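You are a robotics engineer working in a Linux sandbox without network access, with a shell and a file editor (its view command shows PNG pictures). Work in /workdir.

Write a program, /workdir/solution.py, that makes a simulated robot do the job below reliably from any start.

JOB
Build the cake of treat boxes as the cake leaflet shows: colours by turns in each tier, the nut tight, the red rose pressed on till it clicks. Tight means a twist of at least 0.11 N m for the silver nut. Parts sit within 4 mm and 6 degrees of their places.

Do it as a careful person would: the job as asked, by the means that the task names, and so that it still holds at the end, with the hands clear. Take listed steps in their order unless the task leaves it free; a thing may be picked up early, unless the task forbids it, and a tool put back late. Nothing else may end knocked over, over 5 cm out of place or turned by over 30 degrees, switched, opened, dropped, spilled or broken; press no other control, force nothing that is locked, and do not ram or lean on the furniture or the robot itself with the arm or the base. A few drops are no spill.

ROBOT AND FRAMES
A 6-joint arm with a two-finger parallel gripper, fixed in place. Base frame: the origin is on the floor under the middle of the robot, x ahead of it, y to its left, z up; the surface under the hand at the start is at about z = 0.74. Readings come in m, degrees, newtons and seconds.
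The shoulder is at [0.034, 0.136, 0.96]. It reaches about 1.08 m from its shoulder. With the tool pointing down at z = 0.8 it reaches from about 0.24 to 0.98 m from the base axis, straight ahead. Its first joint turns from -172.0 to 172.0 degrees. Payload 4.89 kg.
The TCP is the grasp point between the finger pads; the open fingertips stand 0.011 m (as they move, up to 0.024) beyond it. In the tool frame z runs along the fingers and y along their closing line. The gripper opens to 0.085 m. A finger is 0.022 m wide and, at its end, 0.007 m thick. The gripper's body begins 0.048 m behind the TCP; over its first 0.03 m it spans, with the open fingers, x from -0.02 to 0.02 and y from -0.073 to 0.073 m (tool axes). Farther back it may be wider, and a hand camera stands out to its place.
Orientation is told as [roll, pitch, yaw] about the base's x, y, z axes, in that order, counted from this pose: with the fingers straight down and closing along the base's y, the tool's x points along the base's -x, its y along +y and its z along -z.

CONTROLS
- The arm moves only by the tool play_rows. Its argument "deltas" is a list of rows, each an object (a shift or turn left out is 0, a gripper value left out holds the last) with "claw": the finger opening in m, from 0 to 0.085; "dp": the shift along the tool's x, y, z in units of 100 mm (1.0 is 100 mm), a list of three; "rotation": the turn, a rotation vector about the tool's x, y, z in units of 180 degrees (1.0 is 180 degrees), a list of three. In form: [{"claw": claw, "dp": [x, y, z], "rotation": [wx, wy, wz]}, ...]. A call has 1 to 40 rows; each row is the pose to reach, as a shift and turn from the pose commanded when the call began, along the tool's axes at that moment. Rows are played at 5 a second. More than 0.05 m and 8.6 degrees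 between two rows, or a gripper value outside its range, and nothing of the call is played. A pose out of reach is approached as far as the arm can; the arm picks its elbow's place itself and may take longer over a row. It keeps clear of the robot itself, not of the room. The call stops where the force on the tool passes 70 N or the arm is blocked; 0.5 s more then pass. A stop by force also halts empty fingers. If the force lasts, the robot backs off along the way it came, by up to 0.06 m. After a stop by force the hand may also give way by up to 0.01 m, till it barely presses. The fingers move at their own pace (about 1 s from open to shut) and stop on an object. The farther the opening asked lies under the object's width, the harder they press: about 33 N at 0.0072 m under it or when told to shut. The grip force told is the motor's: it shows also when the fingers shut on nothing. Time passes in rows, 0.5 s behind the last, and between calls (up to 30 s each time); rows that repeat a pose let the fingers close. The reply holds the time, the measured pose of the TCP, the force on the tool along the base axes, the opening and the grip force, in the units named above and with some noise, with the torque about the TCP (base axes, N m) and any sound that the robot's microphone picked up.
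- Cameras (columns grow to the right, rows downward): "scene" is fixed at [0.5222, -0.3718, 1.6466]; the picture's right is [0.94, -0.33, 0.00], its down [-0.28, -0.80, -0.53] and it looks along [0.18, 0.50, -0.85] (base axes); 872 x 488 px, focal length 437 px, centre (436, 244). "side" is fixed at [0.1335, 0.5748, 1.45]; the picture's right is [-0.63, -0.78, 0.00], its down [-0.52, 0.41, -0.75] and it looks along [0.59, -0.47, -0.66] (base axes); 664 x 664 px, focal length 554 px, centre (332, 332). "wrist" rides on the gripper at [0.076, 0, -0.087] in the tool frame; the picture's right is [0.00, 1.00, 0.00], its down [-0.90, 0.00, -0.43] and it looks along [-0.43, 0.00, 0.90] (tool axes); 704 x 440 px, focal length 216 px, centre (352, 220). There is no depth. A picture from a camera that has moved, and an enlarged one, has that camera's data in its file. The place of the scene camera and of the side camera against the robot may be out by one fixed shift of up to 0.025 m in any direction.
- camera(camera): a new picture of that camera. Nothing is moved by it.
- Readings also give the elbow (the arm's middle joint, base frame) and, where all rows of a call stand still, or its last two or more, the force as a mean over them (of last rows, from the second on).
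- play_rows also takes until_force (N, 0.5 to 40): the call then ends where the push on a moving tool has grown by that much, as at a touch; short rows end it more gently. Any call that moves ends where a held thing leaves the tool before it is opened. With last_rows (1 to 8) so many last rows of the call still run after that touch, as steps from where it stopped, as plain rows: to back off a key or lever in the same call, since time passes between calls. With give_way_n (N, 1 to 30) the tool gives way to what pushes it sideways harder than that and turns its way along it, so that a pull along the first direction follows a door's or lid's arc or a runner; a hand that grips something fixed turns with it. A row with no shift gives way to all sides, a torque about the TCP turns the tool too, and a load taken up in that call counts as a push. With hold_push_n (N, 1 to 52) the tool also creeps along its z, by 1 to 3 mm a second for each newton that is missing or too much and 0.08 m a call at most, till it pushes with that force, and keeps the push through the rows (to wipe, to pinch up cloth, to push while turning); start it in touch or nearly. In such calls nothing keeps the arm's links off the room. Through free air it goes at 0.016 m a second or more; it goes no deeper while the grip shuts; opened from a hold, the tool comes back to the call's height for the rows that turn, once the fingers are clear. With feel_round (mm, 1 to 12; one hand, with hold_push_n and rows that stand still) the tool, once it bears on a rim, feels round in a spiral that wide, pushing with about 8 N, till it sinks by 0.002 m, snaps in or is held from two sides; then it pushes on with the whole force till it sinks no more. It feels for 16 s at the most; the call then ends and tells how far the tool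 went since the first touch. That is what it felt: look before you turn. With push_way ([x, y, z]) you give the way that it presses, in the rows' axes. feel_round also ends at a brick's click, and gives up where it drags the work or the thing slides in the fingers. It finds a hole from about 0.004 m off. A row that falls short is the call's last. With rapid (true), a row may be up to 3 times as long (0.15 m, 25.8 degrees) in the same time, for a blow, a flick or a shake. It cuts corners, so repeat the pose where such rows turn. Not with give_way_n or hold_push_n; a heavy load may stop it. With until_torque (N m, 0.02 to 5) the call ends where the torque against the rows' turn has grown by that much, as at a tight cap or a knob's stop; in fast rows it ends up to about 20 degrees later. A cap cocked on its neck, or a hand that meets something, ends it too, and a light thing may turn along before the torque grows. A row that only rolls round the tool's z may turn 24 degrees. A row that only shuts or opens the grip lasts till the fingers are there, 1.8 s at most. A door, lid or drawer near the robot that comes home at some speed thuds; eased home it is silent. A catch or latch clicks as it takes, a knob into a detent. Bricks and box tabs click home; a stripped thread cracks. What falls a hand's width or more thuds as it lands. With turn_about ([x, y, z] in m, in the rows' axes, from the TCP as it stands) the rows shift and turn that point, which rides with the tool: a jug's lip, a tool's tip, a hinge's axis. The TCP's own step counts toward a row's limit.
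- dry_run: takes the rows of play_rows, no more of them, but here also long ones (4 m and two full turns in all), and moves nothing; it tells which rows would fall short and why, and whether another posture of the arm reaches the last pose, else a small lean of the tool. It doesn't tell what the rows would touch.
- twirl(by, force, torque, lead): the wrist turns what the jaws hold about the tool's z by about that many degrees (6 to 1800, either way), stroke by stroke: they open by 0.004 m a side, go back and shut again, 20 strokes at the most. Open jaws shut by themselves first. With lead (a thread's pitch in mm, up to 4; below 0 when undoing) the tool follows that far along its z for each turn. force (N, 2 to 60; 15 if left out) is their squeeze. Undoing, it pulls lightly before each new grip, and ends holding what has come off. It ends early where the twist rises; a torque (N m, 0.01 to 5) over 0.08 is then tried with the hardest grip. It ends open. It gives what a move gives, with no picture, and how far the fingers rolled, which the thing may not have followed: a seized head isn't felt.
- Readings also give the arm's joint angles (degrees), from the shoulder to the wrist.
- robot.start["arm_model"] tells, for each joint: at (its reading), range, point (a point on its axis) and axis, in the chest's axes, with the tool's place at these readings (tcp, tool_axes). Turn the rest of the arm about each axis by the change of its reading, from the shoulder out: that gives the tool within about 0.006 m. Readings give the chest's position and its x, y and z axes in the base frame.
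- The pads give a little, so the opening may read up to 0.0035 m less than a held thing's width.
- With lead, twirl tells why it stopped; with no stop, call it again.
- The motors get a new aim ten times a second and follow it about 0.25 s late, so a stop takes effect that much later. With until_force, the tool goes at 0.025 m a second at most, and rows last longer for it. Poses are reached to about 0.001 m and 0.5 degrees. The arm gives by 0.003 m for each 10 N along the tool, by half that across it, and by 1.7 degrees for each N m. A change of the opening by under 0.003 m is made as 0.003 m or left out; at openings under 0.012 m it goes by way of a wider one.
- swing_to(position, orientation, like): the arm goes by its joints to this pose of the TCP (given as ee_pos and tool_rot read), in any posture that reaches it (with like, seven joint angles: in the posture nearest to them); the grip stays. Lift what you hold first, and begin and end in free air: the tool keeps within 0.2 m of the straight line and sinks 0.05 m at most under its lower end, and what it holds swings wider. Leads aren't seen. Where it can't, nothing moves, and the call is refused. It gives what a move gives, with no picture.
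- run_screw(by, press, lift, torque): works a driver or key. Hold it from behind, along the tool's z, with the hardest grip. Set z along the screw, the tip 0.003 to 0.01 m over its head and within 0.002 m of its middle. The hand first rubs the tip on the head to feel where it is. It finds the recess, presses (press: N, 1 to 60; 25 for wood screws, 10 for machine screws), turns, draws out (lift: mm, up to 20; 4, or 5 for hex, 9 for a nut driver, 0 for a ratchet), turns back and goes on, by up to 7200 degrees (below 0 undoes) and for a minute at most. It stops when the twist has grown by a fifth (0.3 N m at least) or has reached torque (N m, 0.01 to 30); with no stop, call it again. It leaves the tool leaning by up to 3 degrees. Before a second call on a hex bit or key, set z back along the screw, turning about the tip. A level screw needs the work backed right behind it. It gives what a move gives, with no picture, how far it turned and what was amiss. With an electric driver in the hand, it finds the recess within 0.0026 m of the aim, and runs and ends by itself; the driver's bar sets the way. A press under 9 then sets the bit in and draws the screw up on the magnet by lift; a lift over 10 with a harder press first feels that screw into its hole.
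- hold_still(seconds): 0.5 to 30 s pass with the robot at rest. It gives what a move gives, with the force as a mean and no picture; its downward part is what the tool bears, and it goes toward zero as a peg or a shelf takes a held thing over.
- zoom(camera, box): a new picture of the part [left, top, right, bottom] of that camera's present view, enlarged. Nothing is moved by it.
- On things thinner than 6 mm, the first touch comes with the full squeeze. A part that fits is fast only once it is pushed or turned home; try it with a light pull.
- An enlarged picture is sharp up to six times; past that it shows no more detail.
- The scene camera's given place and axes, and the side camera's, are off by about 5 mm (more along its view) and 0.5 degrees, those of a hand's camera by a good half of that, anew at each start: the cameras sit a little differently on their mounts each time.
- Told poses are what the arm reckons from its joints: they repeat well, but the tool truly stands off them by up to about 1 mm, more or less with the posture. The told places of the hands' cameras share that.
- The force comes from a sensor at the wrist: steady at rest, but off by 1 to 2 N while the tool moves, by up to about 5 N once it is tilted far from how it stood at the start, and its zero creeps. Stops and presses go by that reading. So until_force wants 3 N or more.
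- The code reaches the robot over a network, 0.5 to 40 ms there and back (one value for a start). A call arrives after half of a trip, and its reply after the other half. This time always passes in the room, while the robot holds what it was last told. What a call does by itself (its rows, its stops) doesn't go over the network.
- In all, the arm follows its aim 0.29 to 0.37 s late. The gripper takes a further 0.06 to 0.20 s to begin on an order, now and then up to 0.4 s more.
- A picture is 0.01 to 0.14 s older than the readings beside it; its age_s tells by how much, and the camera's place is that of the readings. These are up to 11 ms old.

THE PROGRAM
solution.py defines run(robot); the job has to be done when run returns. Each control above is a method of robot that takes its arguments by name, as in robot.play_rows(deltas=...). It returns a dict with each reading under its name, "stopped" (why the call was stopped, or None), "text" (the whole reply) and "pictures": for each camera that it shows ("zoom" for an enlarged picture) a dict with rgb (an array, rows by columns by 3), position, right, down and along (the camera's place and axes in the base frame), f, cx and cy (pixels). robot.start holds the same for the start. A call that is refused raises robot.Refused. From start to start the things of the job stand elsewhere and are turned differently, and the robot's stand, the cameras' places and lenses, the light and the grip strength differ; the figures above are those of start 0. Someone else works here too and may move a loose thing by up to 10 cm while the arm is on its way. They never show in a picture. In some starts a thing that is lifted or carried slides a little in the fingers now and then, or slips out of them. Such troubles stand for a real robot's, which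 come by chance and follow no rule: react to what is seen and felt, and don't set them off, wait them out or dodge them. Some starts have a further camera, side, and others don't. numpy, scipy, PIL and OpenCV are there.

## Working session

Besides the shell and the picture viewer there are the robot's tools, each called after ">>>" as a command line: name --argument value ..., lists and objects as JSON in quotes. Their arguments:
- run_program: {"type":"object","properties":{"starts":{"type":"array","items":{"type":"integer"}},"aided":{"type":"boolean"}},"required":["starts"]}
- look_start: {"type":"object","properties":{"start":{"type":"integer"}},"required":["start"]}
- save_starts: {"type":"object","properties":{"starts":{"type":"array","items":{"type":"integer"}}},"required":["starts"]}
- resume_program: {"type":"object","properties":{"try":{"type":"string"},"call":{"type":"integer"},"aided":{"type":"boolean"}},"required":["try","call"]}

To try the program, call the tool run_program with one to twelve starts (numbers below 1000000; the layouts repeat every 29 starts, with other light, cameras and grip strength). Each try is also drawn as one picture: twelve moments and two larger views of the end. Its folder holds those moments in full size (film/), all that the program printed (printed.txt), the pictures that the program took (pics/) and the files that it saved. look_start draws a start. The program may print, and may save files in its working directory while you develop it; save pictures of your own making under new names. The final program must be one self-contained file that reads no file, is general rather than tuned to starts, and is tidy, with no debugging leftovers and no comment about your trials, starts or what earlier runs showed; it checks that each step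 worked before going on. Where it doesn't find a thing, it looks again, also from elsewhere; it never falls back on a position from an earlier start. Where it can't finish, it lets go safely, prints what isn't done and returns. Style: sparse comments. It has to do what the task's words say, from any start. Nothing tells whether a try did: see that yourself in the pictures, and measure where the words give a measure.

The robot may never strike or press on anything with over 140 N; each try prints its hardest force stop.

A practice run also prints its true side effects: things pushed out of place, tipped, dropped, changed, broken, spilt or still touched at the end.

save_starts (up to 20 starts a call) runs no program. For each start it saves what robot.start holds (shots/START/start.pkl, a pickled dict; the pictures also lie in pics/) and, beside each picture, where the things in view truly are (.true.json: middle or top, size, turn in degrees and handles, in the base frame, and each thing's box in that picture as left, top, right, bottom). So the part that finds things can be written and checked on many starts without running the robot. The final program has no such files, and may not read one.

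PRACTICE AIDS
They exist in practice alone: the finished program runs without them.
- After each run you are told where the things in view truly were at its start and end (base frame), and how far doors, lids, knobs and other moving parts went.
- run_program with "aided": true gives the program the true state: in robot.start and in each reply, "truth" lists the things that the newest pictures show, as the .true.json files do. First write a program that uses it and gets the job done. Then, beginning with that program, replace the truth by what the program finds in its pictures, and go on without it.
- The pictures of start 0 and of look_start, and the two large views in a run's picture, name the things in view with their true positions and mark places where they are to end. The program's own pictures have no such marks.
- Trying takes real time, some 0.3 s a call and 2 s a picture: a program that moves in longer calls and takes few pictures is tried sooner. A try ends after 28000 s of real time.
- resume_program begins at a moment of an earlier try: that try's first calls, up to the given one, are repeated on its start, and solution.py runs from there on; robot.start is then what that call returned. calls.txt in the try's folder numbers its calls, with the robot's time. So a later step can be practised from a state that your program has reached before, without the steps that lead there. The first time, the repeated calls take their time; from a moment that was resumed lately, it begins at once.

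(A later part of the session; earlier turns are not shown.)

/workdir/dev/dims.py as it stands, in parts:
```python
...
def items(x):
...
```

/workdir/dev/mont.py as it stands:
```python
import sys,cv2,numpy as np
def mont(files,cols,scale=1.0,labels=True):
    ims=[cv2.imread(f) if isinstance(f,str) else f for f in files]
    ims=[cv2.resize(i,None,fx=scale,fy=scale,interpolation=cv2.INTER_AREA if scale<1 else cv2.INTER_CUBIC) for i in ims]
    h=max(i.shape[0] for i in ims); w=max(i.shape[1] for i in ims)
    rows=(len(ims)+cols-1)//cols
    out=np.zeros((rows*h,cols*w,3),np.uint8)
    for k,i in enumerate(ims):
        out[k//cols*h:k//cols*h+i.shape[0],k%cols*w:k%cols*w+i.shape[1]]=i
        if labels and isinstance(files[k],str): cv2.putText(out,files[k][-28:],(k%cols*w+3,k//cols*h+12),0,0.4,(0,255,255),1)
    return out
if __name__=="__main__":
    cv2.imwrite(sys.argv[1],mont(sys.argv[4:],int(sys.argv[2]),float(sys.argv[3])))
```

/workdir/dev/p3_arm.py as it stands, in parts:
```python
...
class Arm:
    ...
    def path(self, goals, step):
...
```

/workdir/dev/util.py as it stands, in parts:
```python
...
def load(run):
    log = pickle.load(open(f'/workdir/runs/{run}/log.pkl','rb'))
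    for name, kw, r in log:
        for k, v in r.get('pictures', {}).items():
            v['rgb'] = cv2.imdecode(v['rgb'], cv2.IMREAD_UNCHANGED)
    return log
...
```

```bash
cd /workdir; cat dev/p5_build.py; cat dev/hook.py
```

```text
# ---------------------------------------------------------------- building

ROOM = 6 * MM  # between each finger and a part that it is to grip
SQUEEZE = 7.5 * MM
OUTSET = 1 * MM  # boxes are set this far out from a tight fit


def grasp(kind, turn, lean, past=0.0):
    """The tool's pose in the frame of the part that it holds."""
    height = max(kind.grip, kind.ledge + 2 * MM + 11 * MM * abs(np.sin(lean)))
    return frame(height * Z + past * np.sin(lean) * flat(turn), hand(turn, lean)) @ frame(-fingertip(kind.width) * Z)


def is_upright(thing):
    return tilt(thing.pose) < 3 * DEG


class Baker:
    def __init__(self, robot):
        self.robot, self.arm = robot, Arm(robot)
        self.bench = None
        self.held = None  # its pose is in the tool frame

    # Finding things

    def find_stand(self):
        for x, y in ((0.68, 0.05), (0.58, 0.05), (0.7, 0.3), (0.7, -0.2)):
            self.arm.go(frame([x, y, 1.12], hand()), claw=0.085)
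            view = self.arm.look()
            view.lens.mat = mat_colour(view)
            low, high = np.array([0.3, -0.5]), np.array([1.05, 0.6])
            plan = Plan(view, low, high, MAT_HEIGHT + RIM)
            for found in plan.propose(STAND, grid(low, high, 3 * MM), upright(STAND, MAT_HEIGHT), 1):
                if found.score > 0.35:
                    return found.pose
        raise Trouble("the large plate is not to be seen")

    def overview(self, stand, nudge=(0, 0)):
        views = []
        for dx, dy in ((-0.13, 0), (-0.13, 0.26), (0.06, 0.26), (0.06, 0), (0.06, -0.26), (-0.13, -0.26)):
            point = stand[:3, 3] + [dx + nudge[0], dy + nudge[1], 0.01]
            self.move(self.arm.vantage(point, 0.36, ahead=8 * DEG), claw=0.085)
            views.append(self.arm.look(point, 0.185))
        return views

    def touch_floor(self, stand):
        """The height of the large plate's floor, by a light touch."""
        arm = self.arm
        floor = frame(stand[:3, 3] + [-0.06, 0, FLOOR + fingertip(0.02)], hand())
        arm.go(shifted(floor, 0.15 * Z), claw=0.02)
        arm.go(shifted(floor, 0.02 * Z), shifted(floor, 5 * MM * Z))
        rest = arm.force[2]
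        if arm.feel(shifted(floor, -6 * MM * Z), step=0.7 * MM, force=3):
            raise Trouble("the large plate is not where it was seen")
        note("touch", arm.pose[2, 3] - fingertip(arm.opening), arm.force[2] - rest)
        height = arm.pose[2, 3] - fingertip(arm.opening)
        arm.go(shifted(floor, 0.15 * Z))
        return height

    def survey(self):
        stand = self.find_stand()
        views = self.overview(stand)
        point, close = stand[:3, 3] + 0.04 * Z, []
        for heading in (-80 * DEG, 80 * DEG):
            self.move(self.arm.vantage(point, 0.28, heading, 15 * DEG, 15 * DEG))
            close.append(self.arm.look(Thing(STAND, stand).corners, 0.015))
        stand = calibrate(stand, views + close, 5 * MM)
        if agreement(STAND, stand, close)[0] < 0.6:
            raise Trouble("the large plate could not be measured")
        note("seen", stand[:3, 3] / MM)
        stand[2, 3] = self.touch_floor(stand) - FLOOR
        stand = calibrate(stand, views + close, 0.1 * MM)
        self.bench = Bench(stand, *mat_corners(views, stand))
        self.bench.take_stock(views)
        note("survey", stand[:3, 3] / MM, self.bench.low, self.bench.high, agreement(STAND, stand, close))
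        for t in self.bench.loose: note("  ", t)

    def spot(self, thing, views, reach):
        """Measures a loose part afresh, within reach of where it was."""
        kind, middle = thing.kind, thing.middle
        margin = reach + kind.radius + 0.03
        plan = Plan(views[-1], middle[:2] - margin, middle[:2] + margin, self.bench.level + 0.7 * kind.height)
        known = self.bench.things(thing)
        found = search(kind, [plan], grid(middle[:2] - reach, middle[:2] + reach), self.bench.level, known, 1, views, [thing.pose])
        note("spot", found[:2])
        if found and np.prod(agreement(kind, found[0].pose, views[-1:], known)) > 0.45:
            thing.pose, thing.score = found[0].pose, found[0].score
            return True
        return False

    def locate(self, thing, heading):
        """Looks at a loose part from near by, and around it if it has gone; gives the view that shows it."""
        for distance, reach in ((0.2, 0.03), (0.3, 0.12), (0.2, 0.03)):
            self.move(self.arm.vantage(thing.middle, distance, heading, ahead=8 * DEG), claw=thing.kind.width + 2 * ROOM)
            view = self.arm.look(thing.corners, reach + 0.01)
            if self.spot(thing, [view], reach) and reach < 0.1:
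                return view
        self.bench.loose.remove(thing)
        raise Trouble(f"the {thing.kind.name} is not where it was")

    # Moving about

    def outline(self, opening=None):
        """Points on the hand and on what it holds, in the tool frame."""
        points = hand_points(round((opening or self.arm.opening) / MM))
        if self.held:
            points = np.vstack([points, apply(self.held.pose, self.held.kind.surface)])
        return points

    def move(self, goal, claw=None):
        """Goes to a pose above the loose parts, round or over the cake."""
        arm, bench = self.arm, self.bench
        if not bench:
            return arm.go(goal, claw=claw)
        points = self.outline(max(arm.opening, claw or 0))

        def raised(T, height):
            return shifted(T, max(bench.level + height - apply(T, points)[:, 2].min(), 0) * Z)

        def detour(a, b):
            centre = bench.stand.pose[:3, 3] * [1, 1, 0]
            ends = [np.arctan2(*(T[:3, 3] - centre)[1::-1]) for T in (a, b)]
            poses = arm.path([a, b], 0.02)[len(arm.path([a], 0.02)):]
            for way in (wrap(ends[1] - ends[0]), wrap(ends[1] - ends[0]) - np.sign(wrap(ends[1] - ends[0])) * 2 * np.pi):
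                radii = [max(0.1, norm(T[:2, 3] - centre[:2])) for T in poses]
                yield [frame(centre + r * flat(ends[0] + way * t) + T[2, 3] * Z, T[:3, :3])
                       for T, r, t in zip(poses, radii, np.linspace(0, 1, len(poses) + 2)[1:])]

        for height in np.arange(0.07, 0.19, 0.015):
            a, b = raised(arm.pose, height), raised(goal, height)
            for via in ([], *detour(a, b)):
                level = arm.path([a, *via, b], 0.015)[len(arm.path([a], 0.015)) - 1:]
                if all(arm.reaches(T, 0.004) and bench.clearance(apply(T, points), enough=0.008) > 0.006 for T in level):
                    return arm.go(a, a, *via[1::2], b, goal, claw=claw)
        raise Trouble("there is no clear way for the arm")

    # Picking up

    def room_for(self, T, opening, but=None):
        """The hand's clearance at this pose and on its way straight up from it."""
        if not (self.arm.reaches(T) and self.arm.reaches(shifted(T, 0.075 * Z))):
            return -1.0
        points = apply(T, hand_points(round(opening / MM)))
        return min(self.bench.clearance(points + rise * Z, but) for rise in (0, 0.02, 0.05))

    def choose_grasp(self, thing, goal):
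        """A grasp that takes the part to its goal; failing that, one that takes it to a better place."""
        kind, opening = thing.kind, thing.kind.width + 2 * ROOM
        if kind.orbit:
            direct = [(a + b, 0, abs(b) / 10) for a in (0, 180) for b in (0, 20, -20, 40, -40)]
        else:
            direct = [(a, 25 * (kind is COLUMN), 0) for a in range(0, 360, 15)]
        others = [(a, lean, abs(lean) / 5) for a in range(0, 360, 15) for lean in (0, 15, 25, 35, -25, -45, -60)]
        for choices in (direct, others):
            best, lowest = None, np.inf
            for (turn, lean, cost), past in itertools.product(choices, (6 * MM, 0)):
                G = grasp(kind, turn * DEG, lean * DEG, past)
                T = thing.pose @ G
                cost += abs(wrap(heading_of(T) - self.arm.bearing(T))) + (past == 0) + 8 * (1 + T[2, 2])
                if cost >= lowest or T[2, 2] > -0.6:
                    continue
                room = self.room_for(T, opening, thing)
                if choices is direct and kind.orbit:
                    room = min(room, self.room_for(shifted(goal, 6 * MM * goal[:3, 0]) @ G, opening, thing))
                cost += (0.012 - room) / MM
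                if room > 2 * MM and cost < lowest:
                    best, lowest = G, cost
            if best is not None:
                return best, choices is direct
        raise Trouble(f"the {kind.name} cannot be reached")

    def pick(self, thing, goal):
        """Picks the part up; tells whether it is held as its goal needs."""
        arm, kind = self.arm, thing.kind
        G, _ = self.choose_grasp(thing, goal)
        views = [self.locate(thing, heading_of(thing.pose @ G))]
        G, direct = self.choose_grasp(thing, goal)
        before = thing.pose
        self.move(thing.pose @ G @ frame(-(kind.height - kind.grip + 0.012) * Z))
        views.append(arm.look(thing.corners, 0.01))
        if not self.spot(thing, views, 0.004) or norm(thing.middle - apply(before, kind.middle)) > 0.005:
            raise Trouble(f"the {kind.name} has moved")
        if not kind.orbit:
            thing.pose = frame(thing.pose[:3, 3], rot(np.cross(before[:3, 2], thing.pose[:3, 2])) @ before[:3, :3])
        T = thing.pose @ G
        if not arm.feel(T @ frame(-(kind.height - kind.grip + 0.004) * Z), T, T):
            raise Trouble(f"the fingers met something at the {kind.name}")
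        note("at grasp", (inv(T) @ arm.pose)[:3, 3] / MM, rotvec((inv(T) @ arm.pose)[:3, :3]) / DEG, arm.force)
        arm.grip(kind.width - SQUEEZE)
        note("gripped", arm.opening, arm.force)
        if not -4.5 * MM < arm.opening - kind.width < 3 * MM:
            raise Trouble(f"the {kind.name} is not between the fingers")
        self.bench.loose.remove(thing)
        pose = inv(arm.pose) @ thing.pose
        self.held = Thing(kind, shifted(pose, -apply(pose, kind.grip * Z)[1] * Y))
        arm.go(shifted(arm.pose, 0.02 * Z), step=0.01)
        self.inspect()
        return direct

    def inspect(self):
        """Measures how the part sits in the fingers."""
        arm, kind = self.arm, self.held.kind
        view = arm.look(apply(arm.pose, self.held.corners))
        pose = fit(kind, view.tool @ self.held.pose, [view], shift=1 * MM, rise=0.5 * MM, lean=1 * DEG, spin=5 * DEG, reach=1.5 * MM)
        change = inv(self.held.pose) @ inv(view.tool) @ pose
        note("inspect", kind.name, change[:3, 3] / MM, rotvec(change[:3, :3]) / DEG, np.array(agreement(kind, pose, [view])))
        snap(view, [Thing(kind, pose)])
        self.held.pose = inv(view.tool) @ pose
        return view

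    def fetch(self, kind, goal):
        loose = [thing for thing in self.bench.loose if thing.kind is kind]
        if not loose:
            raise Trouble(f"no {kind.name} is to be seen")
        thing = min(loose, key=lambda thing: apart(thing.pose, self.bench.stand.pose) + tilt(thing.pose) - 0.2 * thing.score)
        self.pick(thing, goal)

    # Setting down

    def carrying(self, pose, heading=None):
        """The tool's pose that brings the held part to this pose, or with this heading to its place."""
        T = pose @ inv(self.held.pose)
        if heading is not None:
            T = frame(pose[:3, 3], rot((heading - heading_of(T)) * Z) @ pose[:3, :3]) @ inv(self.held.pose)
        return T

    def let_go(self):
        """Opens the fingers and draws them clear; gives the part where it was left."""
        arm, kind = self.arm, self.held.kind
        thing = Thing(kind, arm.pose @ self.held.pose)
        arm.grip(kind.width + 2 * ROOM)
        self.held = None
        arm.go(arm.pose @ frame(-(kind.height - kind.grip + 0.012) * Z), step=0.015)
        return thing

    def check_stand(self, view):
        bench = self.bench
        others = bench.built + ([Thing(self.held.kind, view.tool @ self.held.pose)] if self.held else [])
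        pose = fit(STAND, bench.stand.pose, [view], shift=1 * MM, rise=0.001 * MM, lean=1e-6, reach=1 * MM, others=others)
        note("stand", (pose - bench.stand.pose)[:2, 3] / MM, np.array(agreement(STAND, pose, [view], others)))
        snap(view, [Thing(STAND, pose)] + others)

    def set_box(self, kind, angle, floor):
        arm, bench = self.arm, self.bench

        def place(rise=0.0, out=0.0):
            return bench.on_cake(floor + rise, angle, kind.orbit + OUTSET + out)

        self.fetch(kind, place())
        self.move(self.carrying(place(kind.height + 0.012, 4 * MM)))
        self.inspect()
        self.check_stand(arm.look(bench.stand.corners))
        arm.go(self.carrying(place(kind.ledge + 4 * MM, 4 * MM)), step=0.015)
        if not arm.feel(self.carrying(place(9 * MM, 4 * MM)), *[self.carrying(place(9 * MM))] * 2):
            raise Trouble(f"the {kind.name} met something on its way down")
        e = inv(place(9 * MM)) @ arm.pose @ self.held.pose
        note("above", e[:3, 3] / MM, rotvec(e[:3, :3]) / DEG, arm.force)
        touched = not arm.feel(self.carrying(place(-0.3 * MM)), step=1.5 * MM)
        e = inv(place()) @ arm.pose @ self.held.pose
        note("down", touched, e[:3, 3] / MM, rotvec(e[:3, :3]) / DEG, arm.force)
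        thing = self.let_go()
        view = arm.look(thing.corners, 0.01)
        others = bench.around(thing.pose)
        thing.pose = fit(kind, place(), [view], rise=0.3 * MM, lean=0.3 * DEG, reach=1.5 * MM, others=others[1:])
        e = inv(place()) @ thing.pose
        note("placed", e[:3, 3] / MM, rotvec(e[:3, :3]) / DEG, np.array(agreement(kind, thing.pose, [view], others[1:])))
        snap(view, [thing] + others[1:])
        bench.built.append(thing)

    def thread(self, kind, seat):
        arm, bench = self.arm, self.bench
        self.fetch(kind, None)
        heading = arm.bearing(bench.stand.pose @ frame(R=DOWN))

        def at(height):
            return self.carrying(bench.on_cake(height), heading)

        self.move(at(ROD_TOP + 0.012))
        self.inspect()
        self.check_stand(arm.look(bench.stand.corners))
        arm.go(at(ROD_TOP + 3 * MM), step=0.01)
        e = inv(bench.on_cake(ROD_TOP + 3 * MM)) @ arm.pose @ self.held.pose
        note("over rod", e[:3, 3] / MM, swing(e[:3, 2]) / DEG, arm.force)
        free = arm.feel(at(ROD_TOP - 4 * MM), step=1 * MM)
        note("entered", free, (arm.pose @ self.held.pose)[2, 3], arm.force)
        if kind in (COLUMN, PLATE):
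            free = arm.feel(at(seat + 3 * MM), force=8)
            note("slid", free, (arm.pose @ self.held.pose)[2, 3], arm.force)
            free = arm.feel(at(seat - 1.5 * MM), step=1 * MM)
            note("seated", free, (arm.pose @ self.held.pose)[2, 3], arm.force)
            thing = self.let_go()
            thing.pose = bench.on_cake(seat)
            bench.built.append(thing)

    def build(self):
        self.survey()
        self.thread(COLUMN, FLOOR)
        for k in range(8):
            self.set_box((PINK, BLUE)[k % 2], (45 + 45 * k) * DEG, FLOOR)
        self.thread(PLATE, FLOOR + COLUMN.height)
        for k in range(6):
            self.set_box((GREEN, CREAM)[k % 2], (30 + 60 * k) * DEG, FLOOR + COLUMN.height + SMALL_FLOOR)
        self.thread(NUT, 0)
        for k in range(2):
            r = self.robot.twirl(by=720, force=15, lead=1.0)
            note(r["text"])


def run(robot):
    Baker(robot).build()


import pickle as _pickle, time as _time, traceback as _tb
np.set_printoptions(precision=2, suppress=True, linewidth=200)
Thing.__repr__ = lambda t: "<%s %s yaw %.0f tilt %.0f s %.2f>" % (t.kind.name, (t.pose[:3, 3] / MM).round(1), yaw(t.pose) / DEG, tilt(t.pose) / DEG, t.score)
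_snaps = []
_spy = None
def note(*a):
    print("[%d %.0fs]" % (len(_spy._log) - 1, _spy._clock), *a)
def snap(view, things):
    _snaps.append((_spy._last_pic, view.lens.error.copy(), [(t.kind.name, t.pose.copy()) for t in things]))
class _Spy:
    def __init__(s, robot):
        s._r = robot; s.start = robot.start; s.Refused = robot.Refused; s._log = [("start", {}, s._pack(robot.start))]; s._clock = 0; s._last_pic = 0
    def _pack(s, r):
        r = dict(r)
        if "pictures" in r:
            r["pictures"] = {k: {a: (cv2.imencode(".png", b)[1] if a == "rgb" else b) for a, b in v.items()} for k, v in r["pictures"].items() if k in ("wrist", "zoom")}
        return r
    def __getattr__(s, name):
        fn = getattr(s._r, name)
        def call(**kw):
            r = fn(**kw); s._log.append((name, kw, s._pack(r))); s._clock = r.get("clock", s._clock)
            if r.get("pictures"): s._last_pic = len(s._log) - 1
            if r.get("stopped"): note("STOPPED", name, r["stopped"])
            for line in r.get("text", "").split("\n"):
                if "sound" in line or "heard" in line: note("SOUND", line)
            return r
        return call
_run = run
def run(robot):
    global _spy
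    import sys; sys.stdout = open("out.txt", "w", buffering=1)
    _spy = _Spy(robot); t = _time.process_time()
    try:
        _run(_spy)
    except BaseException:
        print(_tb.format_exc())
    finally:
        note("end, cpu %.0f" % (_time.process_time() - t))
        _pickle.dump(_spy._log, open("log.pkl", "wb")); _pickle.dump(_snaps, open("snaps.pkl", "wb"))
```

```bash
cd /workdir; cat dev/replay.py dev/res_nut.py dev/exp.py dev/snaps.py dev/lib.py dev/util.py; ls runs/012_start0 runs/012_start0/film; cat runs/012_start0/out.txt; ls runs/012_start0/pics | tail -5; head -c 3000 runs/008_start0/out.txt
```

```text
"""Replays a logged try offline with its own program (or another); gives the Baker at call n."""
import sys; sys.path.insert(0,'/workdir/dev')
from util import *
class Stop(BaseException): pass
def replay(run, n, src=None, quiet=True):
    log = load(run)
    code = open(src or f'/workdir/runs/{run}/solution.py').read()
    code = code[:code.index('\nimport pickle as _pickle')]
    g = {'__name__': 'replayed'}; exec(compile(code, 'sol', 'exec'), g)
    np.set_printoptions(precision=2, suppress=True, linewidth=200)
    g['Thing'].__repr__ = lambda t: "<%s %s yaw %.0f tilt %.0f s %.2f>" % (t.kind.name, (t.pose[:3, 3]*1000).round(1), np.degrees(g['yaw'](t.pose)), np.degrees(g['tilt'](t.pose)), t.score)
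    class R:
        start = log[0][2]; Refused = RuntimeError; i = 0
        def __getattr__(s, name):
            def call(**kw):
                if s.i >= n or s.i + 1 >= len(log): raise Stop()
                s.i += 1
                assert log[s.i][0] == name, (s.i, log[s.i][0], name)
                return log[s.i][2]
            return call
    r = R()
    g['note'] = (lambda *a: None) if quiet else (lambda *a: print('[%d]' % r.i, *a)); g['snap'] = lambda *a: None
    b = g['Baker'](r)
    try: b.build()
    except Stop: pass
    return b, g, log
def state(b, log):
    T = lambda t: (t.kind.name, t.pose.tolist(), float(t.score))
    s = log[0][2]
    return dict(start={k: s[k] for k in ('arm_model', 'chest position', 'ee_pos', 'tool_rot', 'width', 'contact_force')}, f=float(s['pictures']['wrist']['f']), shape=s['pictures']['wrist']['rgb'].shape,
                error=b.arm.lens.error.tolist(), mat=b.arm.lens.mat.tolist(), bias=np.median(b.arm.biases[-15:], 0).tolist(),
                stand=b.bench.stand.pose.tolist(), low=b.bench.low.tolist(), high=b.bench.high.tolist(),
                built=[T(t) for t in b.bench.built], loose=[T(t) for t in b.bench.loose], held=T(b.held) if b.held else None)
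if __name__ == '__main__':
    b, g, log = replay(sys.argv[1], int(sys.argv[2]))
    open(sys.argv[3], 'w').write('\n\nRESUME = ' + repr(state(b, log)) + '''

def restore(robot):
    S, now = RESUME, robot.start
    robot.start = dict(S["start"], pictures={"wrist": {"f": S["f"], "rgb": np.zeros(S["shape"], np.uint8)}})
    b = Baker(robot)
    b.arm.lens.error, b.arm.lens.mat, b.arm.biases = np.array(S["error"]), np.array(S["mat"], np.float32), [np.array(S["bias"])] * 9
    b.arm.read(now)
    b.bench = Bench(np.array(S["stand"]), np.array(S["low"]), np.array(S["high"]))
    T = lambda t: Thing({k.name: k for k in PARTS}[t[0]], np.array(t[1]), t[2])
    b.bench.built, b.bench.loose, b.held = [T(t) for t in S["built"]], [T(t) for t in S["loose"]], S["held"] and T(S["held"])
    return b
''')


RESUME = {'start': {'arm_model': {'at': [10.77, 9.19, 0.0, 89.09, 98.4, 90.09, 10.63], 'range': [[-170.0, 170.0], [-95.0, 112.0], [0.0, 0.0], [2.0, 164.0], [-66.0, 273.0], [-170.0, 170.0], [-175.0, 175.0]], 'point': [[0.06, 0.0, 0.0], [0.0342, 0.1356, 0.0], [0.0342, 0.1356, 0.0], [0.1254, 0.0196, 0.4195], [0.5065, 0.092, 0.3631], [0.4827, 0.2168, 0.3631], [0.5812, 0.2353, 0.2633]], 'axis': [[0.0, 0.0, 1.0], [-0.1868, 0.9824, 0.0], [0.0, 0.0, 0.0], [-0.1868, 0.9824, 0.0], [0.1868, -0.9824, 0.0], [-0.9824, -0.1868, -0.002], [0.0023, -0.0012, -1.0]], 'slides': [False, False, False, False, False, False, False], 'tcp': [0.5815, 0.2352, 0.1212], 'tool_axes': [[-1.0, -0.0023, -0.0023], [-0.0023, 1.0, -0.0012], [0.0023, -0.0012, -1.0]]}, 'chest position': [-0.0, -0.0002, 0.96], 'ee_pos': [0.5816, 0.2353, 1.0812], 'tool_rot': [-0.1, -0.1, 0.1], 'width': 0.0852, 'contact_force': [0.0, 0.0, 0.0]}, 'f': 215.8, 'shape': (440, 704, 3), 'error': [[0.9999954502431404, -0.002990914294886635, -0.0003923323837812745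, -0.0009673153697085934], [0.002991125904079362, 0.9999953808323253, 0.0005398887283142221, -0.0010459931167593104], [0.0003907158106170702, -0.0005410597875079138, 0.9999997772977063, 0.0012077481419674185], [0.0, 0.0, 0.0, 1.0]], 'mat': [-0.11630237102508545, -0.1597682386636734], 'bias': [0.00039111987751816457, 0.0005635661241716744, -0.000552810511053492, 0.0008905519818423259, -0.0004886196137047534, 0.0009704741600486928], 'stand': [[1.0, 0.0, 0.0, 0.7482563454339396], [0.0, 1.0, 0.0, 0.13058293100311089], [0.0, 0.0, 1.0, 0.7499000902648552], [0.0, 0.0, 0.0, 1.0]], 'low': [0.5392563454339397, -0.266417068996889], 'high': [0.88725634543394, 0.5255829310031117], 'built': [('column', [[1.0, 0.0, 0.0, 0.7482563454339396], [0.0, 1.0, 0.0, 0.13058293100311089], [0.0, 0.0, 1.0, 0.7759000902648552], [0.0, 0.0, 0.0, 1.0]], 1.0), ('large pink box', [[0.7078243046557469, -0.706387153028243, -0.0013941934092524366, 0.7973002699971732], [0.7063859577942632, 0.7078256748301113, -0.0013010312752017225, 0.17970276989841552], [0.0019058776692382484, -6.39370890401926e-05, 0.9999981817695264, 0.77584863031677], [0.0, 0.0, 0.0, 1.0]], 1.0), ('large blue box', [[0.0046271986307127675, -0.9999891334226694, 0.0005675115951419279, 0.7482696510728511], [0.999989196365998, 0.004627448803111903, 0.00044030541661597267, 0.19952560078435333], [-0.0004429267628548056, 0.0005654680833335012, 0.9999997420308314, 0.7758405299972422], [0.0, 0.0, 0.0, 1.0]], 1.0), ('large pink box', [[-0.7044049416958515, -0.7097982707931751, -0.000304784321610965, 0.6993234993628347], [0.7097979298149488, -0.7044049329345137, 0.0007676509210271346, 0.17874083024452694], [-0.0007595688759417114, 0.00032440182174936895, 0.9999996589092323, 0.7758408702128887], [0.0, 0.0, 0.0, 1.0]], 1.0), ('large blue box', [[-0.9999842874820962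, -0.005519484576137803, -0.0009798361791571635, 0.6790789394113093], [0.005518881788702434, -0.9999845806111725, 0.0006168336078334236, 0.13078272917732497], [-0.0009832256742666099, 0.0006114163157792547, 0.9999993297184565, 0.7758300581032879], [0.0, 0.0, 0.0, 1.0]], 1.0), ('large pink box', [[-0.7167994173983018, 0.6972794117794606, -0.00013086613108691995, 0.6991430208621747], [-0.6972791891687921, -0.7167993173583824, -0.000686284684802067, 0.08200603231805818], [-0.0005723369347604746, -0.0004006782324615544, 0.9999997559436637, 0.775816921382317], [0.0, 0.0, 0.0, 1.0]], 1.0), ('large blue box', [[-0.006305615392848294, 0.9999799519446344, -0.0005787256033827083, 0.7477689456673691], [-0.9999801187337691, -0.006305593054517385, 4.041568416419568e-05, 0.06147807463005474], [3.6765665763160535e-05, 0.0005789689433450912, 0.99999983172161, 0.7758609087543474], [0.0, 0.0, 0.0, 1.0]], 1.0), ('large pink box', [[0.7102852307039125, 0.7039134851498885, -0.0008345466001689015, 0.797109189915081], [-0.7039132158876762, 0.7102857073549607, 0.0006312098964756692, 0.0819308064881888], [0.0010370836803109342, 0.00013910931419220475, 0.9999994525528696, 0.7758368287819891], [0.0, 0.0, 0.0, 1.0]], 1.0), ('large blue box', [[0.999999151447789, -0.0009677846186735978, -0.0008720645813565461, 0.8174182857050334], [0.0009672615324449283, 0.9999993521739406, -0.0006000473539147477, 0.13114084466558504], [0.0008726447330099793, 0.0005992033302198849, 0.9999994397231126, 0.7758443058025262], [0.0, 0.0, 0.0, 1.0]], 1.0), ('small plate', [[1.0, 0.0, 0.0, 0.7482563454339396], [0.0, 1.0, 0.0, 0.13058293100311089], [0.0, 0.0, 1.0, 0.8189000902648551], [0.0, 0.0, 0.0, 1.0]], 1.0), ('small green box', [[0.86570780381281, -0.5005492562854853, -0.0006636638071158247, 0.7825750035633606], [0.5005491712591633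, 0.8657080552025255, -0.000300514934556303, 0.15062691702770042], [0.0007249616307613833, -7.203824463883983e-05, 0.9999997346205274, 0.8218415117642704], [0.0, 0.0, 0.0, 1.0]], 1.0), ('small cream box', [[0.0009942069379373988, -0.9999991984025279, 0.0007840579481514594, 0.7485651484792443], [0.9999995006169218, 0.0009942862718036079, 0.00010080037981160683, 0.1697623525884744], [-0.00010157987706442269, 0.0007839573401692325, 0.9999996875461598, 0.8218338237691492], [0.0, 0.0, 0.0, 1.0]], 1.0), ('small green box', [[-0.8674699226706882, -0.4974895223413149, 0.00032927544736524486, 0.7128972881754039], [0.4974895982521119, -0.8674694337263037, 0.0009387126921128416, 0.15080807482180228], [-0.00018136334294904317, 0.0009781161364611406, 0.9999995051979582, 0.8218003156169837], [0.0, 0.0, 0.0, 1.0]], 1.0), ('small cream box', [[-0.8665730443924179, 0.49904991984919095, 0.0005798542687374835, 0.7133678820788336], [-0.4990496840898488, -0.866573225264075, 0.0005080012215857168, 0.11076206502427036], [0.0007560041527586257, 0.00015084407551301028, 0.999999702851849, 0.8218232746153433], [0.0, 0.0, 0.0, 1.0]], 1.0), ('small green box', [[-0.0018946011931440146, 0.9999978922324249, -0.0007912123776178467, 0.7480348464769897], [-0.999998059463736, -0.0018941731006158152, 0.0005414582413528914, 0.09040775278573482], [0.0005399584068822089, 0.0007922366896716403, 0.9999995404028675, 0.8218393294285815], [0.0, 0.0, 0.0, 1.0]], 1.0), ('small cream box', [[0.8649373773928564, 0.501879791610883, 8.922658953916647e-05, 0.7828434273065248], [-0.501879774620581, 0.8649373768007405, -0.00016136867316744177, 0.11086352588644088], [-0.0001581630883586834, 9.479277631473211e-05, 0.9999999829993833, 0.8218826195476917], [0.0, 0.0, 0.0, 1.0]], 1.0)], 'loose': [], 'held': ('silver nut', [[-0.9998439020857544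, -0.017559249080147717, 0.001960671740449675, 0.0005592702234088476], [-0.01756367917230418, 0.9998431798364666, -0.002265592292589739, -6.440722058198567e-05], [-0.001920582168207054, -0.002299675247769794, -0.9999955114188711, 0.02589061270069415], [0.0, 0.0, 0.0, 1.0]], 1.0)}

def restore(robot):
    S, now = RESUME, robot.start
    robot.start = dict(S["start"], pictures={"wrist": {"f": S["f"], "rgb": np.zeros(S["shape"], np.uint8)}})
    b = Baker(robot)
    b.arm.lens.error, b.arm.lens.mat, b.arm.biases = np.array(S["error"]), np.array(S["mat"], np.float32), [np.array(S["bias"])] * 9
    b.arm.read(now)
    b.bench = Bench(np.array(S["stand"]), np.array(S["low"]), np.array(S["high"]))
    T = lambda t: Thing({k.name: k for k in PARTS}[t[0]], np.array(t[1]), t[2])
    b.bench.built, b.bench.loose, b.held = [T(t) for t in S["built"]], [T(t) for t in S["loose"]], S["held"] and T(S["held"])
    return b

def short(r):
    return " ".join(l for l in r["text"].split("\n") if not l.startswith(("joint", "elbow", "chest", "clock")))
def side(b):
    arm = b.arm
    P = b.bench.on_cake(0.135)[:3, 3]
    arm.go(shifted(arm.pose, 0.05 * Z))
    arm.go(arm.vantage(P, 0.16, 0, 40 * DEG, 25 * DEG))
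    arm.look(P, 0.03)
    arm.go(shifted(arm.pose, 0.05 * Z))
def run(robot):
    b = restore(robot); arm, bench = b.arm, b.bench
    b.held = None
    bench.built.append(Thing(NUT, bench.on_cake(0.119)))
    bench.loose = [Thing(ROSE, frame([0.605, 0.0265, 0.75]))]
    z = lambda: round((arm.pose @ held.pose)[2, 3] / MM, 2)
    for k in range(3):
        try:
            b.thread(ROSE, 0); break
        except Trouble as e:
            note(e)
    held = b.held
    arm.look(apply(arm.pose, held.corners), 0.015)
    for f in (5, 12, 20, 30):
        r = robot.play_rows(deltas=[{}] * 8, hold_push_n=f); arm.read(r); note(f, z(), short(r))
    arm.look(apply(arm.pose, held.corners), 0.015)
    note(arm.feel(shifted(arm.pose, 0.009 * Z), step=0.5 * MM, force=40), z(), arm.force)
    b.let_go()
    side(b)
exec(open('/workdir/dev/lib.py').read())
KINDS={k.name:k for k in (STAND,)+PARTS}
def viewat(log,i,lens):
    w=[r['width'] for n,k,r in log[:i+1] if 'width' in r][-1]
    p=list(log[i][2]['pictures'].values())[0]
    return View(p,w,lens),p
if __name__=='__main__':
    run=sys.argv[1]; log=load(run); snaps=pickle.load(open(f'/workdir/runs/{run}/snaps.pkl','rb'))
    ims=[]
    for i in map(int,sys.argv[2].split(',')):
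        lens=Lens(); S=[s for s in snaps if s[0]==i]
        if S: lens.error=S[0][1]
        v,p=viewat(log,i,lens)
        im=draw(v,p['rgb'],[Thing(KINDS[n],T) for n,T in S[-1][2]] if S else [])
        cv2.putText(im,str(i),(5,20),0,0.7,(0,255,255),2); ims.append(im)
    cv2.imwrite('/workdir/pics/m.png',mont(ims,int(sys.argv[3]),float(sys.argv[4])))
import sys; sys.path.insert(0,'/workdir/dev')
from util import *
for _f in ('p1_geom','p2_vis','p3_arm','p4_bench','p5_build'):
    exec(compile(open(f'/workdir/dev/{_f}.py').read(), _f, 'exec'))
np.set_printoptions(precision=2, suppress=True, linewidth=200)
def draw(view, rgb, things, scale=1, others=True, col=(0,255,0)):
    im = cv2.resize(np.ascontiguousarray(rgb[..., ::-1]), None, fx=scale, fy=scale, interpolation=cv2.INTER_CUBIC)
    for t in things:
        pts, w, uv, n = seen_edges(t.kind, t.pose, view, [o for o in things if o is not t] if others else ())
        for (u, v) in (uv + 0.5) * scale - 0.5:
            cv2.circle(im, (int(u*16), int(v*16)), 10, col, -1, cv2.LINE_AA, 4)
    return im
import pickle, json, glob, sys, os, cv2, numpy as np
sys.path.insert(0, '/workdir/dev')
from mont import mont
def load(run):
    log = pickle.load(open(f'/workdir/runs/{run}/log.pkl','rb'))
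    for name, kw, r in log:
        for k, v in r.get('pictures', {}).items():
            v['rgb'] = cv2.imdecode(v['rgb'], cv2.IMREAD_UNCHANGED)
    return log
def pics(log):
    out = []; width = log[0][2]['width']
    for name, kw, r in log[1:]:
        if 'width' in r: width = r['width']
        for k, v in r.get('pictures', {}).items():
            out.append((v, width))
    return out
def bgr(p): return np.ascontiguousarray(p['rgb'][..., ::-1])
runs/012_start0:
calls.txt
film
film.png
log.pkl
out.txt
pics
printed.txt
snaps.pkl
solution.py

runs/012_start0/film:
00_700s.png
01_700s.png
02_700s.png
03_739s.png
04_739s.png
05_739s.png
06_739s.png
07_739s.png
08_739s.png
09_751s.png
10_751s.png
11_751s.png
[2 704s] spot [<red rose [604.4  27.3 750. ] yaw 1 tilt 0 s 0.97>]
[4 707s] spot [<red rose [604.4  27.3 750. ] yaw 7 tilt 0 s 0.46>]
[4 707s] the red rose has moved
[6 709s] spot [<red rose [601.7  26.2 750. ] yaw 1 tilt 0 s 0.01>]
[8 711s] spot [<red rose [579.  -55.6 749.9] yaw 0 tilt 0 s 0.88>, <red rose [600.8  27.1 750. ] yaw 2 tilt 0 s 0.01>]
[10 713s] spot [<red rose [578.6 -53.8 749.9] yaw -0 tilt 0 s 0.94>]
[12 715s] spot [<red rose [578.9 -55.6 750. ] yaw 2 tilt 0 s 0.91>]
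[13 719s] at grasp [-0.2   0.48 -0.07] [ 0.04  0.09 -0.02] [ 0.  -0.2  0.3]
[14 720s] gripped 0.0304 [ 0.2 -0.3  0.5]
[16 721s] inspect red rose [ 0.31 -0.14  0.  ] [ 0.16 -0.37 -0.14] [0.96 1.02]
[18 726s] inspect red rose [ 0.07  0.01 -0.02] [ 0.14 -0.25  0.12] [0.96 1.02]
[19 726s] stand [0.19 0.18] [0.94 0.  ]
[20 727s] over rod [-0.5  -0.11  0.33] [ 0.16 -0.03  0.  ] [ 0.  -0.5  0.3]
[21 729s] entered True 0.8898254079634292 [ 0.1 -0.3  0.1]
[23 732s] 5 886.53 ee_pos: [0.7486, 0.1306, 0.9138] tool_rot: [-0.4, 0.5, -0.4] contact_force: [-0.9, -0.7, 4.6] mean force: [-0.76, -0.64, 3.86] moment: [0.12, -0.01, 0.01] width: 0.0304 gripper_force: 29.4
[24 734s] 12 886.33 ee_pos: [0.7488, 0.1305, 0.9136] tool_rot: [-0.4, 0.4, -0.4] contact_force: [-2.7, -0.6, 12.2] mean force: [-2.47, -0.81, 11.24] moment: [0.1, 0.04, 0.02] width: 0.0304 gripper_force: 28.6
[25 736s] SOUND heard: snap
[25 736s] 20 885.43 ee_pos: [0.7482, 0.1304, 0.9127] tool_rot: [-0.2, 0.2, -0.4] contact_force: [-5.4, -0.5, 20.2] mean force: [-4.9, -0.74, 18.44] moment: [0.16, 0.07, -0.02] width: 0.0304 gripper_force: 28.9 heard: snap
[26 739s] 30 885.23 ee_pos: [0.7485, 0.1304, 0.9125] tool_rot: [-0.4, 0.1, -0.4] contact_force: [-7.4, -0.4, 29.8] mean force: [-7.22, -0.49, 28.61] moment: [0.05, 0.13, -0.02] width: 0.0304 gripper_force: 28.8
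[28 743s] True 885.23 [-3.8 -0.5 12. ]
[34 751s] end, cpu 1
393_zoom.png
399_zoom.json
399_zoom.png
405_zoom.json
405_zoom.png
[18 24s] seen [748.3  130.58 750.79]
[21 33s] STOPPED play_rows stopped in row 13: the force on the tool changed by as much as was asked; the commanded pose now lies on the row's line, as far along as the tool got
[21 33s] touch 0.7758697616711129 0.39999999999999997
[22 34s] survey [748.26 130.58 749.9 ] [ 0.54 -0.27] [0.89 0.53] (np.float64(0.8703292045942698), np.float32(1.02))
[22 34s]    <small plate [833.3 -74.7 749.6] yaw -0 tilt 0 s 0.87>
[22 34s]    <large pink box [597.1 407.7 749.5] yaw 31 tilt 0 s 0.99>
[22 34s]    <large pink box [703.7 294.8 749.5] yaw 171 tilt 0 s 0.92>
[22 34s]    <large pink box [703.6 476.1 749.7] yaw -177 tilt 0 s 0.91>
[22 34s]    <large pink box [807.7 385.6 749.6] yaw 176 tilt 0 s 0.91>
[22 34s]    <large blue box [703.8 382.4 749.4] yaw -170 tilt 0 s 0.93>
[22 34s]    <large blue box [599.6 291.8 749.7] yaw -177 tilt 0 s 0.89>
[22 34s]    <large blue box [807.8 291.  749.7] yaw -173 tilt 0 s 0.88>
[22 34s]    <large blue box [807.9 478.9 749.7] yaw 171 tilt 0 s 0.77>
[22 34s]    <small cream box [ 652.4 -233.   750. ] yaw -61 tilt 0 s 0.74>
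[22 34s]    <small cream box [580.  -31.5 749.7] yaw 118 tilt 0 s 0.69>
[22 34s]    <small cream box [ 664.5 -103.4  749.6] yaw 163 tilt 0 s 0.68>
[22 34s]    <small green box [ 547.5 -149.4  749.9] yaw 63 tilt 0 s 0.99>
[22 34s]    <small green box [683.2 -35.3 749.7] yaw -173 tilt 0 s 0.87>
[22 34s]    <small green box [ 722.6 -203.   750. ] yaw 83 tilt 0 s 0.82>
[22 34s]    <column [587.2 489.9 749.9] yaw -0 tilt 0 s 0.97>
[22 34s]    <silver nut [593.5 158.4 749.3] yaw 2 tilt 0 s 0.92>
[24 54s] spot [<column [586.9 490.1 749.9] yaw -1 tilt 0 s 1.01>]
[26 56s] spot [<column [586.9 490.1 750.2] yaw 1 tilt 0 s 1.01>]
[27 59s] at grasp [-0.03 -0.11  0.24] [-0.19 -0.15 -0.29] [ 0.9 -0.2  0.5]
[28 61s] gripped 0.018 [ 1.  -0.3  0.7]
[30 62s] inspect column [-0.06  0.03 -0.12] [ 0.15 -0.08  0.08] [0.97 1.01]
[32 66s] inspect column [ 0.1   0.01 -0.03] [ 0.   -0.05  0.02] [0.9  1.02]
[33 66s] stand [0.34 0.4 ] [0.92 1.02]
[34 67s] over rod [ 0.23 -0.29 -0.51] [-0.03 -0.07  0.  ] [ 1.4 -0.3  0. ]
[35 69s] entered True 0.890489116340897 [1.4 0.1 0.3]
[36 75s] slid True 0.778989116340897 [1.4 0.1 0.3]
[37 77s] STOPPED play_rows stopped in row 5: the force on the tool changed by as much as was asked; the commanded pose now lies on the row's line, as far along as the tool got
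[37 77s] seated False 0.775889116340897 [1.5 0.3 0.8]
[41 83s] spot [<large pink box [703.4 294.9 749.5] yaw 171 tilt 0 s 1.02>]
[43 86s] spot [<large pink box [703.4 295.  749.7] yaw 171 tilt 0 s 1.00>]
[44 88s] at grasp [ 0.   -0.19 -0.26] [ 0.15 -0.22 -0.05] [-0.2 -0.3  0. ]
[45 90s] gripped 0.0173 [ 0.  -0.4  0.6]
[47 92s] inspect large pink box [-0.46  0.01 -0.1 ] [0.02 0.01 0.08] [0.96 1.02]
[49 97s] inspect large pink box [1.09 0.02 0.4 ] [-0.01 -1.49  0.87] [0.88 0.96]
[50 97s] stand [-0.42  0.23] [0.89 1.02]
[52 101s] above [-0.54  0.35  0.02] [ 0.27  0.03 -0.44] [-0.1  0.   0.1]
[53 103s] down Fals
```

View /workdir/runs/012_start0/film.png

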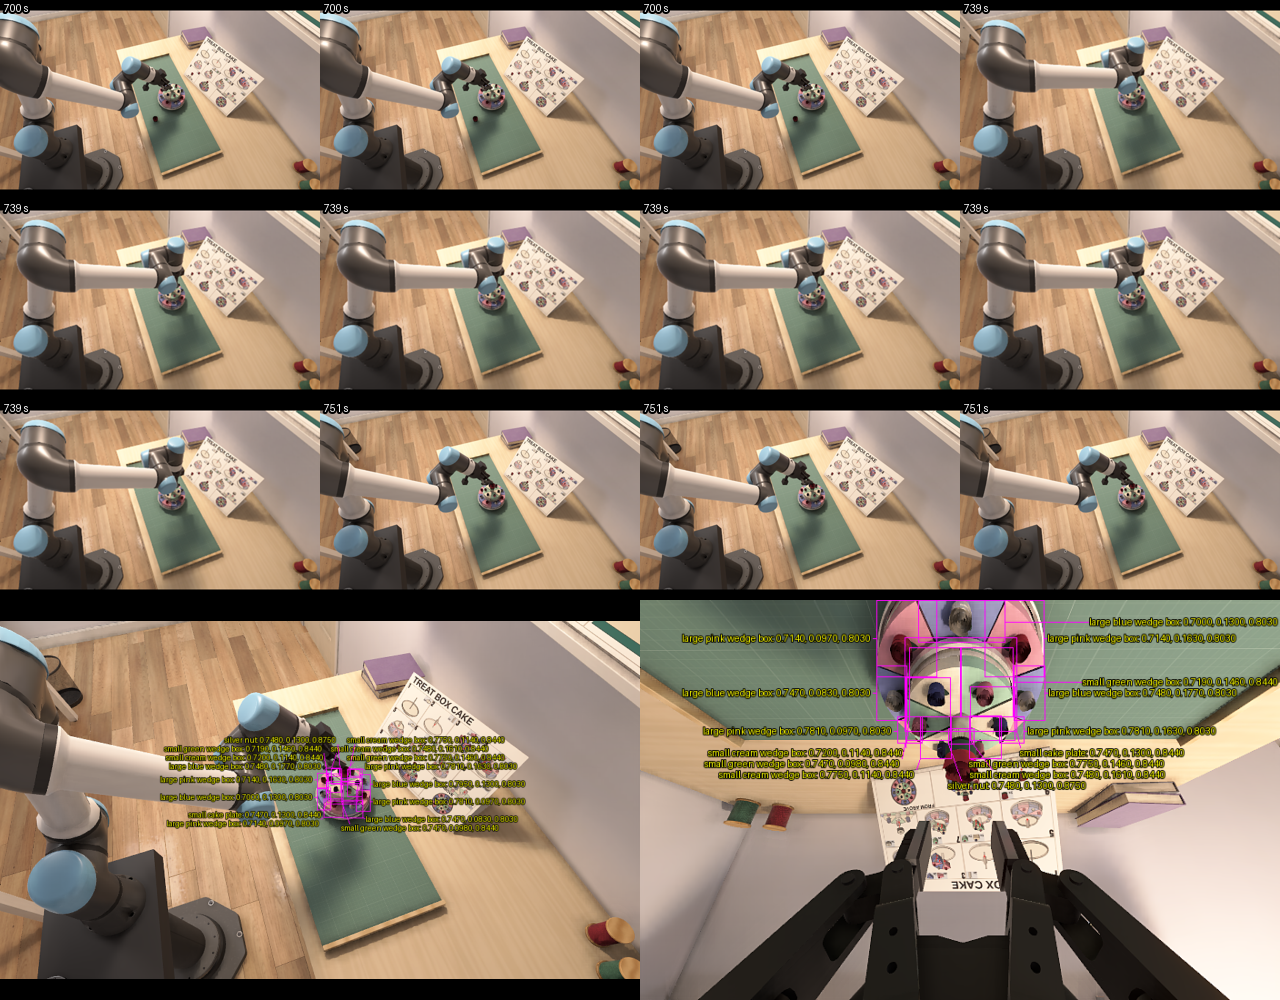

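View /workdir/runs/012_start0/pics/405_zoom.png

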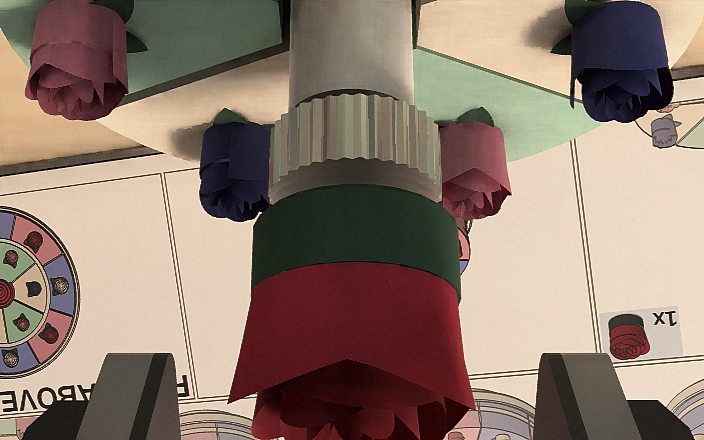

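```bash
cd /workdir; python3 - <<'E'
import sys; sys.path.insert(0,'dev')
from util import *
log=load('012_start0')
print({k:v for k,v in log[25][2].items() if k not in('pictures','text')}.keys())
print(log[25][2].get('heard'))
print(log[28][1], log[28][2]['text'][:600])
import collections
S=collections.defaultdict(set)
for s in range(20):
    for f in glob.glob(f'shots/{s}/pics/*scene.true.json'):
        d=json.load(open(f))
        d=d if isinstance(d,list) else d.get('things',d)
        for t in d:
            S[t['name']].add(tuple(t.get('size',())))
for k,v in S.items(): print(k,len(v),sorted(v)[:3])
print(d[0])
E
cat runs/010_start0/out.txt | cut -c1-420
```

```text
dict_keys(['stopped', 'clock', 'ee_pos', 'tool_rot', 'contact_force', 'mean force', 'moment', 'width', 'gripper_force', 'joint angles', 'elbow', "joints allow a turn about the tool's z of", 'chest position', 'chest axes', 'heard'])
snap
{'deltas': [{'dp': [2.7524428114489297e-06, -2.7575865036710834e-05, -0.004736761037450465], 'rotation': [5.170027895406475e-19, -2.6816095053664913e-18, -1.8972624654710163e-17]}, {'dp': [5.504885624008082e-06, -5.515173007369922e-05, -0.009473522074902041], 'rotation': [5.170027895406475e-19, -2.6816095053664913e-18, -1.8972624654710163e-17]}, {'dp': [8.257328435457012e-06, -8.272759511068761e-05, -0.014210283112354727], 'rotation': [5.170027895406475e-19, -2.6816095053664913e-18, -1.8972624654710163e-17]}, {'dp': [1.1009771248016165e-05, -0.00011030346014739845, -0.018947044149806302], 'rotation': [5.170027895406475e-19, -2.6816095053664913e-18, -1.8972624654710163e-17]}, {'dp': [1.3762214059465094e-05, -0.00013787932518438684, -0.023683805187257878], 'rotation': [5.170027895406475e-19, -2.6816095053664913e-18, -1.8972624654710163e-17]}, {'dp': [1.6514656870914024e-05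, -0.00016545519022109767, -0.028420566224708343], 'rotation': [5.170027895406475e-19, -2.6816095053664913e-18, -1.8972624654710163e-17]}, {'dp': [1.9267099683473177e-05, -0.00019303105525808606, -0.03315732726215992], 'rotation': [5.170027895406475e-19, -2.6816095053664913e-18, -1.8972624654710163e-17]}, {'dp': [2.2019542494922106e-05, -0.00022060692029507445, -0.037894088299612605], 'rotation': [5.170027895406475e-19, -2.6816095053664913e-18, -1.8972624654710163e-17]}, {'dp': [2.477198530748126e-05, -0.0002481827853317853, -0.04263084933706418], 'rotation': [5.170027895406475e-19, -2.6816095053664913e-18, -1.8972624654710163e-17]}, {'dp': [2.752442811893019e-05, -0.00027575865036877367, -0.047367610374515756], 'rotation': [5.170027895406475e-19, -2.6816095053664913e-18, -1.8972624654710163e-17]}, {'dp': [3.027687093148934e-05, -0.00030333451540576206, -0.05210437141196733], 'rotation': [5.170027895406475e-19, -2.6816095053664913e-18, -1.8972624654710163e-17]}, {'dp': [3.302931374293827e-05, -0.0003309103804424729, -0.05684113244942002], 'rotation': [5.170027895406475e-19, -2.6816095053664913e-18, -1.8972624654710163e-17]}, {'dp': [3.5781756555497424e-05, -0.0003584862454794613, -0.06157789348687048], 'rotation': [5.170027895406475e-19, -2.6816095053664913e-18, -1.8972624654710163e-17]}, {'dp': [3.8534199366946353e-05, -0.0003860621105164497, -0.06631465452432206], 'rotation': [5.170027895406475e-19, -2.6816095053664913e-18, -1.8972624654710163e-17]}, {'dp': [4.1286642179505506e-05, -0.0004136379755531605, -0.07105141556177363], 'rotation': [5.170027895406475e-19, -2.6816095053664913e-18, -1.8972624654710163e-17]}, {'dp': [4.4039084990954436e-05, -0.0004412138405901489, -0.07578817659922521], 'rotation': [5.170027895406475e-19, -2.6816095053664913e-18, -1.8972624654710163e-17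]}, {'dp': [4.6791527802403365e-05, -0.0004687897056271373, -0.0805249376366779], 'rotation': [5.170027895406475e-19, -2.6816095053664913e-18, -1.8972624654710163e-17]}, {'dp': [4.954397061496252e-05, -0.0004963655706638481, -0.08526169867412947], 'rotation': [5.170027895406475e-19, -2.6816095053664913e-18, -1.8972624654710163e-17]}, {'dp': [5.229641342641145e-05, -0.0005239414357008365, -0.08999845971158105], 'rotation': [5.170027895406475e-19, -2.6816095053664913e-18, -1.8972624654710163e-17]}], 'until_force': 40} clock: 743.1
ee_pos: [0.7487, 0.1304, 0.9125]
tool_rot: [-0.4, 0.1, -0.4]
contact_force: [-3.8, -0.5, 12.0]
moment: [0.07, -0.03, 0.0]
width: 0.0304
gripper_force: 28.7
joint angles: [-0.1, 33.1, 0.0, 81.2, 114.2, 90.4, 0.3]
elbow: [0.2921, 0.0062, 1.316]
joints allow a turn about the tool's z of: [170.0, -170.0]
chest position: [-0.0002, 0.0, 0.96]
chest axes: [[1.0, 0.0, 0.0004], [0.0, 1.0, 0.0001], [-0.0004, -0.0001, 1.0]]
cake column 1 [(0.018, 0.018, 0.043)]
small cake plate 1 [(0.112, 0.112, 0.05)]
large blue wedge box 1 [(0.073, 0.062, 0.055)]
large pink wedge box 1 [(0.073, 0.062, 0.055)]
small green wedge box 1 [(0.042, 0.051, 0.045)]
small cream wedge box 1 [(0.042, 0.051, 0.045)]
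{'name': 'cake column', 'centre': [0.49, 0.231, 0.771], 'size': [0.018, 0.018, 0.043], 'yaw': 172.0, 'tilt': 0, 'foot_top_z': [0.75, 0.793], 'box': [464, 299, 475, 322]}
[1 525s] True 877.66 [-0.3  0.  -0.1]
[2 527s] STOPPED play_rows stopped in row 6: the force on the tool changed by as much as was asked; the commanded pose now lies on the row's line, as far along as the tool got
[2 527s] False 875.16 [-1.3  0.9 -0.6]
[3 590s] 873.26 ee_pos: [0.748, 0.1307, 0.8997] tool_rot: [-0.6, 0.1, -0.8] contact_force: [0.1, 0.1, 0.0] mean force: [0.41, 0.05, -0.01] moment: [0.01, 0.06, -0.01] width: 0.0355 gripper_force: 0.0 fingers rolled: 900.0 strokes: 7
[4 653s] 871.26 ee_pos: [0.7481, 0.1307, 0.8977] tool_rot: [-1.0, -0.1, -0.8] contact_force: [0.2, 0.1, 0.3] mean force: [0.27, 0.24, 0.45] moment: [0.0, 0.04, 0.0] width: 0.0355 gripper_force: 0.1 fingers rolled: 900.0 strokes: 7
[5 691s] STOPPED twirl the twist at the wrist rose to the torque asked for
[5 691s] 870.87 ee_pos: [0.7478, 0.1308, 0.8973] tool_rot: [-1.3, 0.3, 31.4] contact_force: [0.1, 0.4, 0.2] mean force: [0.08, 0.42, 0.2] moment: [-0.03, 0.05, -0.01] width: 0.0352 gripper_force: 0.1 fingers rolled: 376.0 strokes: 5 stopped: the twist at the wrist rose to the torque asked for
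[8 694s] 870.97 ee_pos: [0.7478, 0.1308, 0.8974] tool_rot: [-1.2, 0.3, 31.4] contact_force: [0.3, 0.3, 0.3] mean force: [0.18, 0.29, 0.27] moment: [0.0, 0.07, -0.01] width: 0.0228 gripper_force: 33.6
[9 695s] STOPPED play_rows stopped in row 3: the torque grew by the amount asked; the commanded pose is now the measured one
[9 695s] 870.97 ee_pos: [0.7478, 0.1308, 0.8974] tool_rot: [-1.2, 0.3, 31.1] contact_force: [0.0, -0.1, 0.2] moment: [0.02, 0.03, -0.13] width: 0.0228 gripper_force: 33.0 stopped in row 3: the torque grew by the amount asked; the commanded pose is now the measured one
Traceback (most recent call last):
  File "solution.py", line 1186, in run
    _run(_spy)
    ~~~~^^^^^^
  File "solution.py", line 1143, in run
    b.thread(ROSE, 0)
    ~~~~~~~~^^^^^^^^^
  File "solution.py", line 1060, in thread
    self.fetch(kind, None)
    ~~~~~~~~~~^^^^^^^^^^^^
  File "solution.py", line 1002, in fetch
    raise Trouble(f"no {kind.name} is to be seen")
<run_path>.Trouble: no red rose is to be seen

[14 701s] end, cpu 0
```

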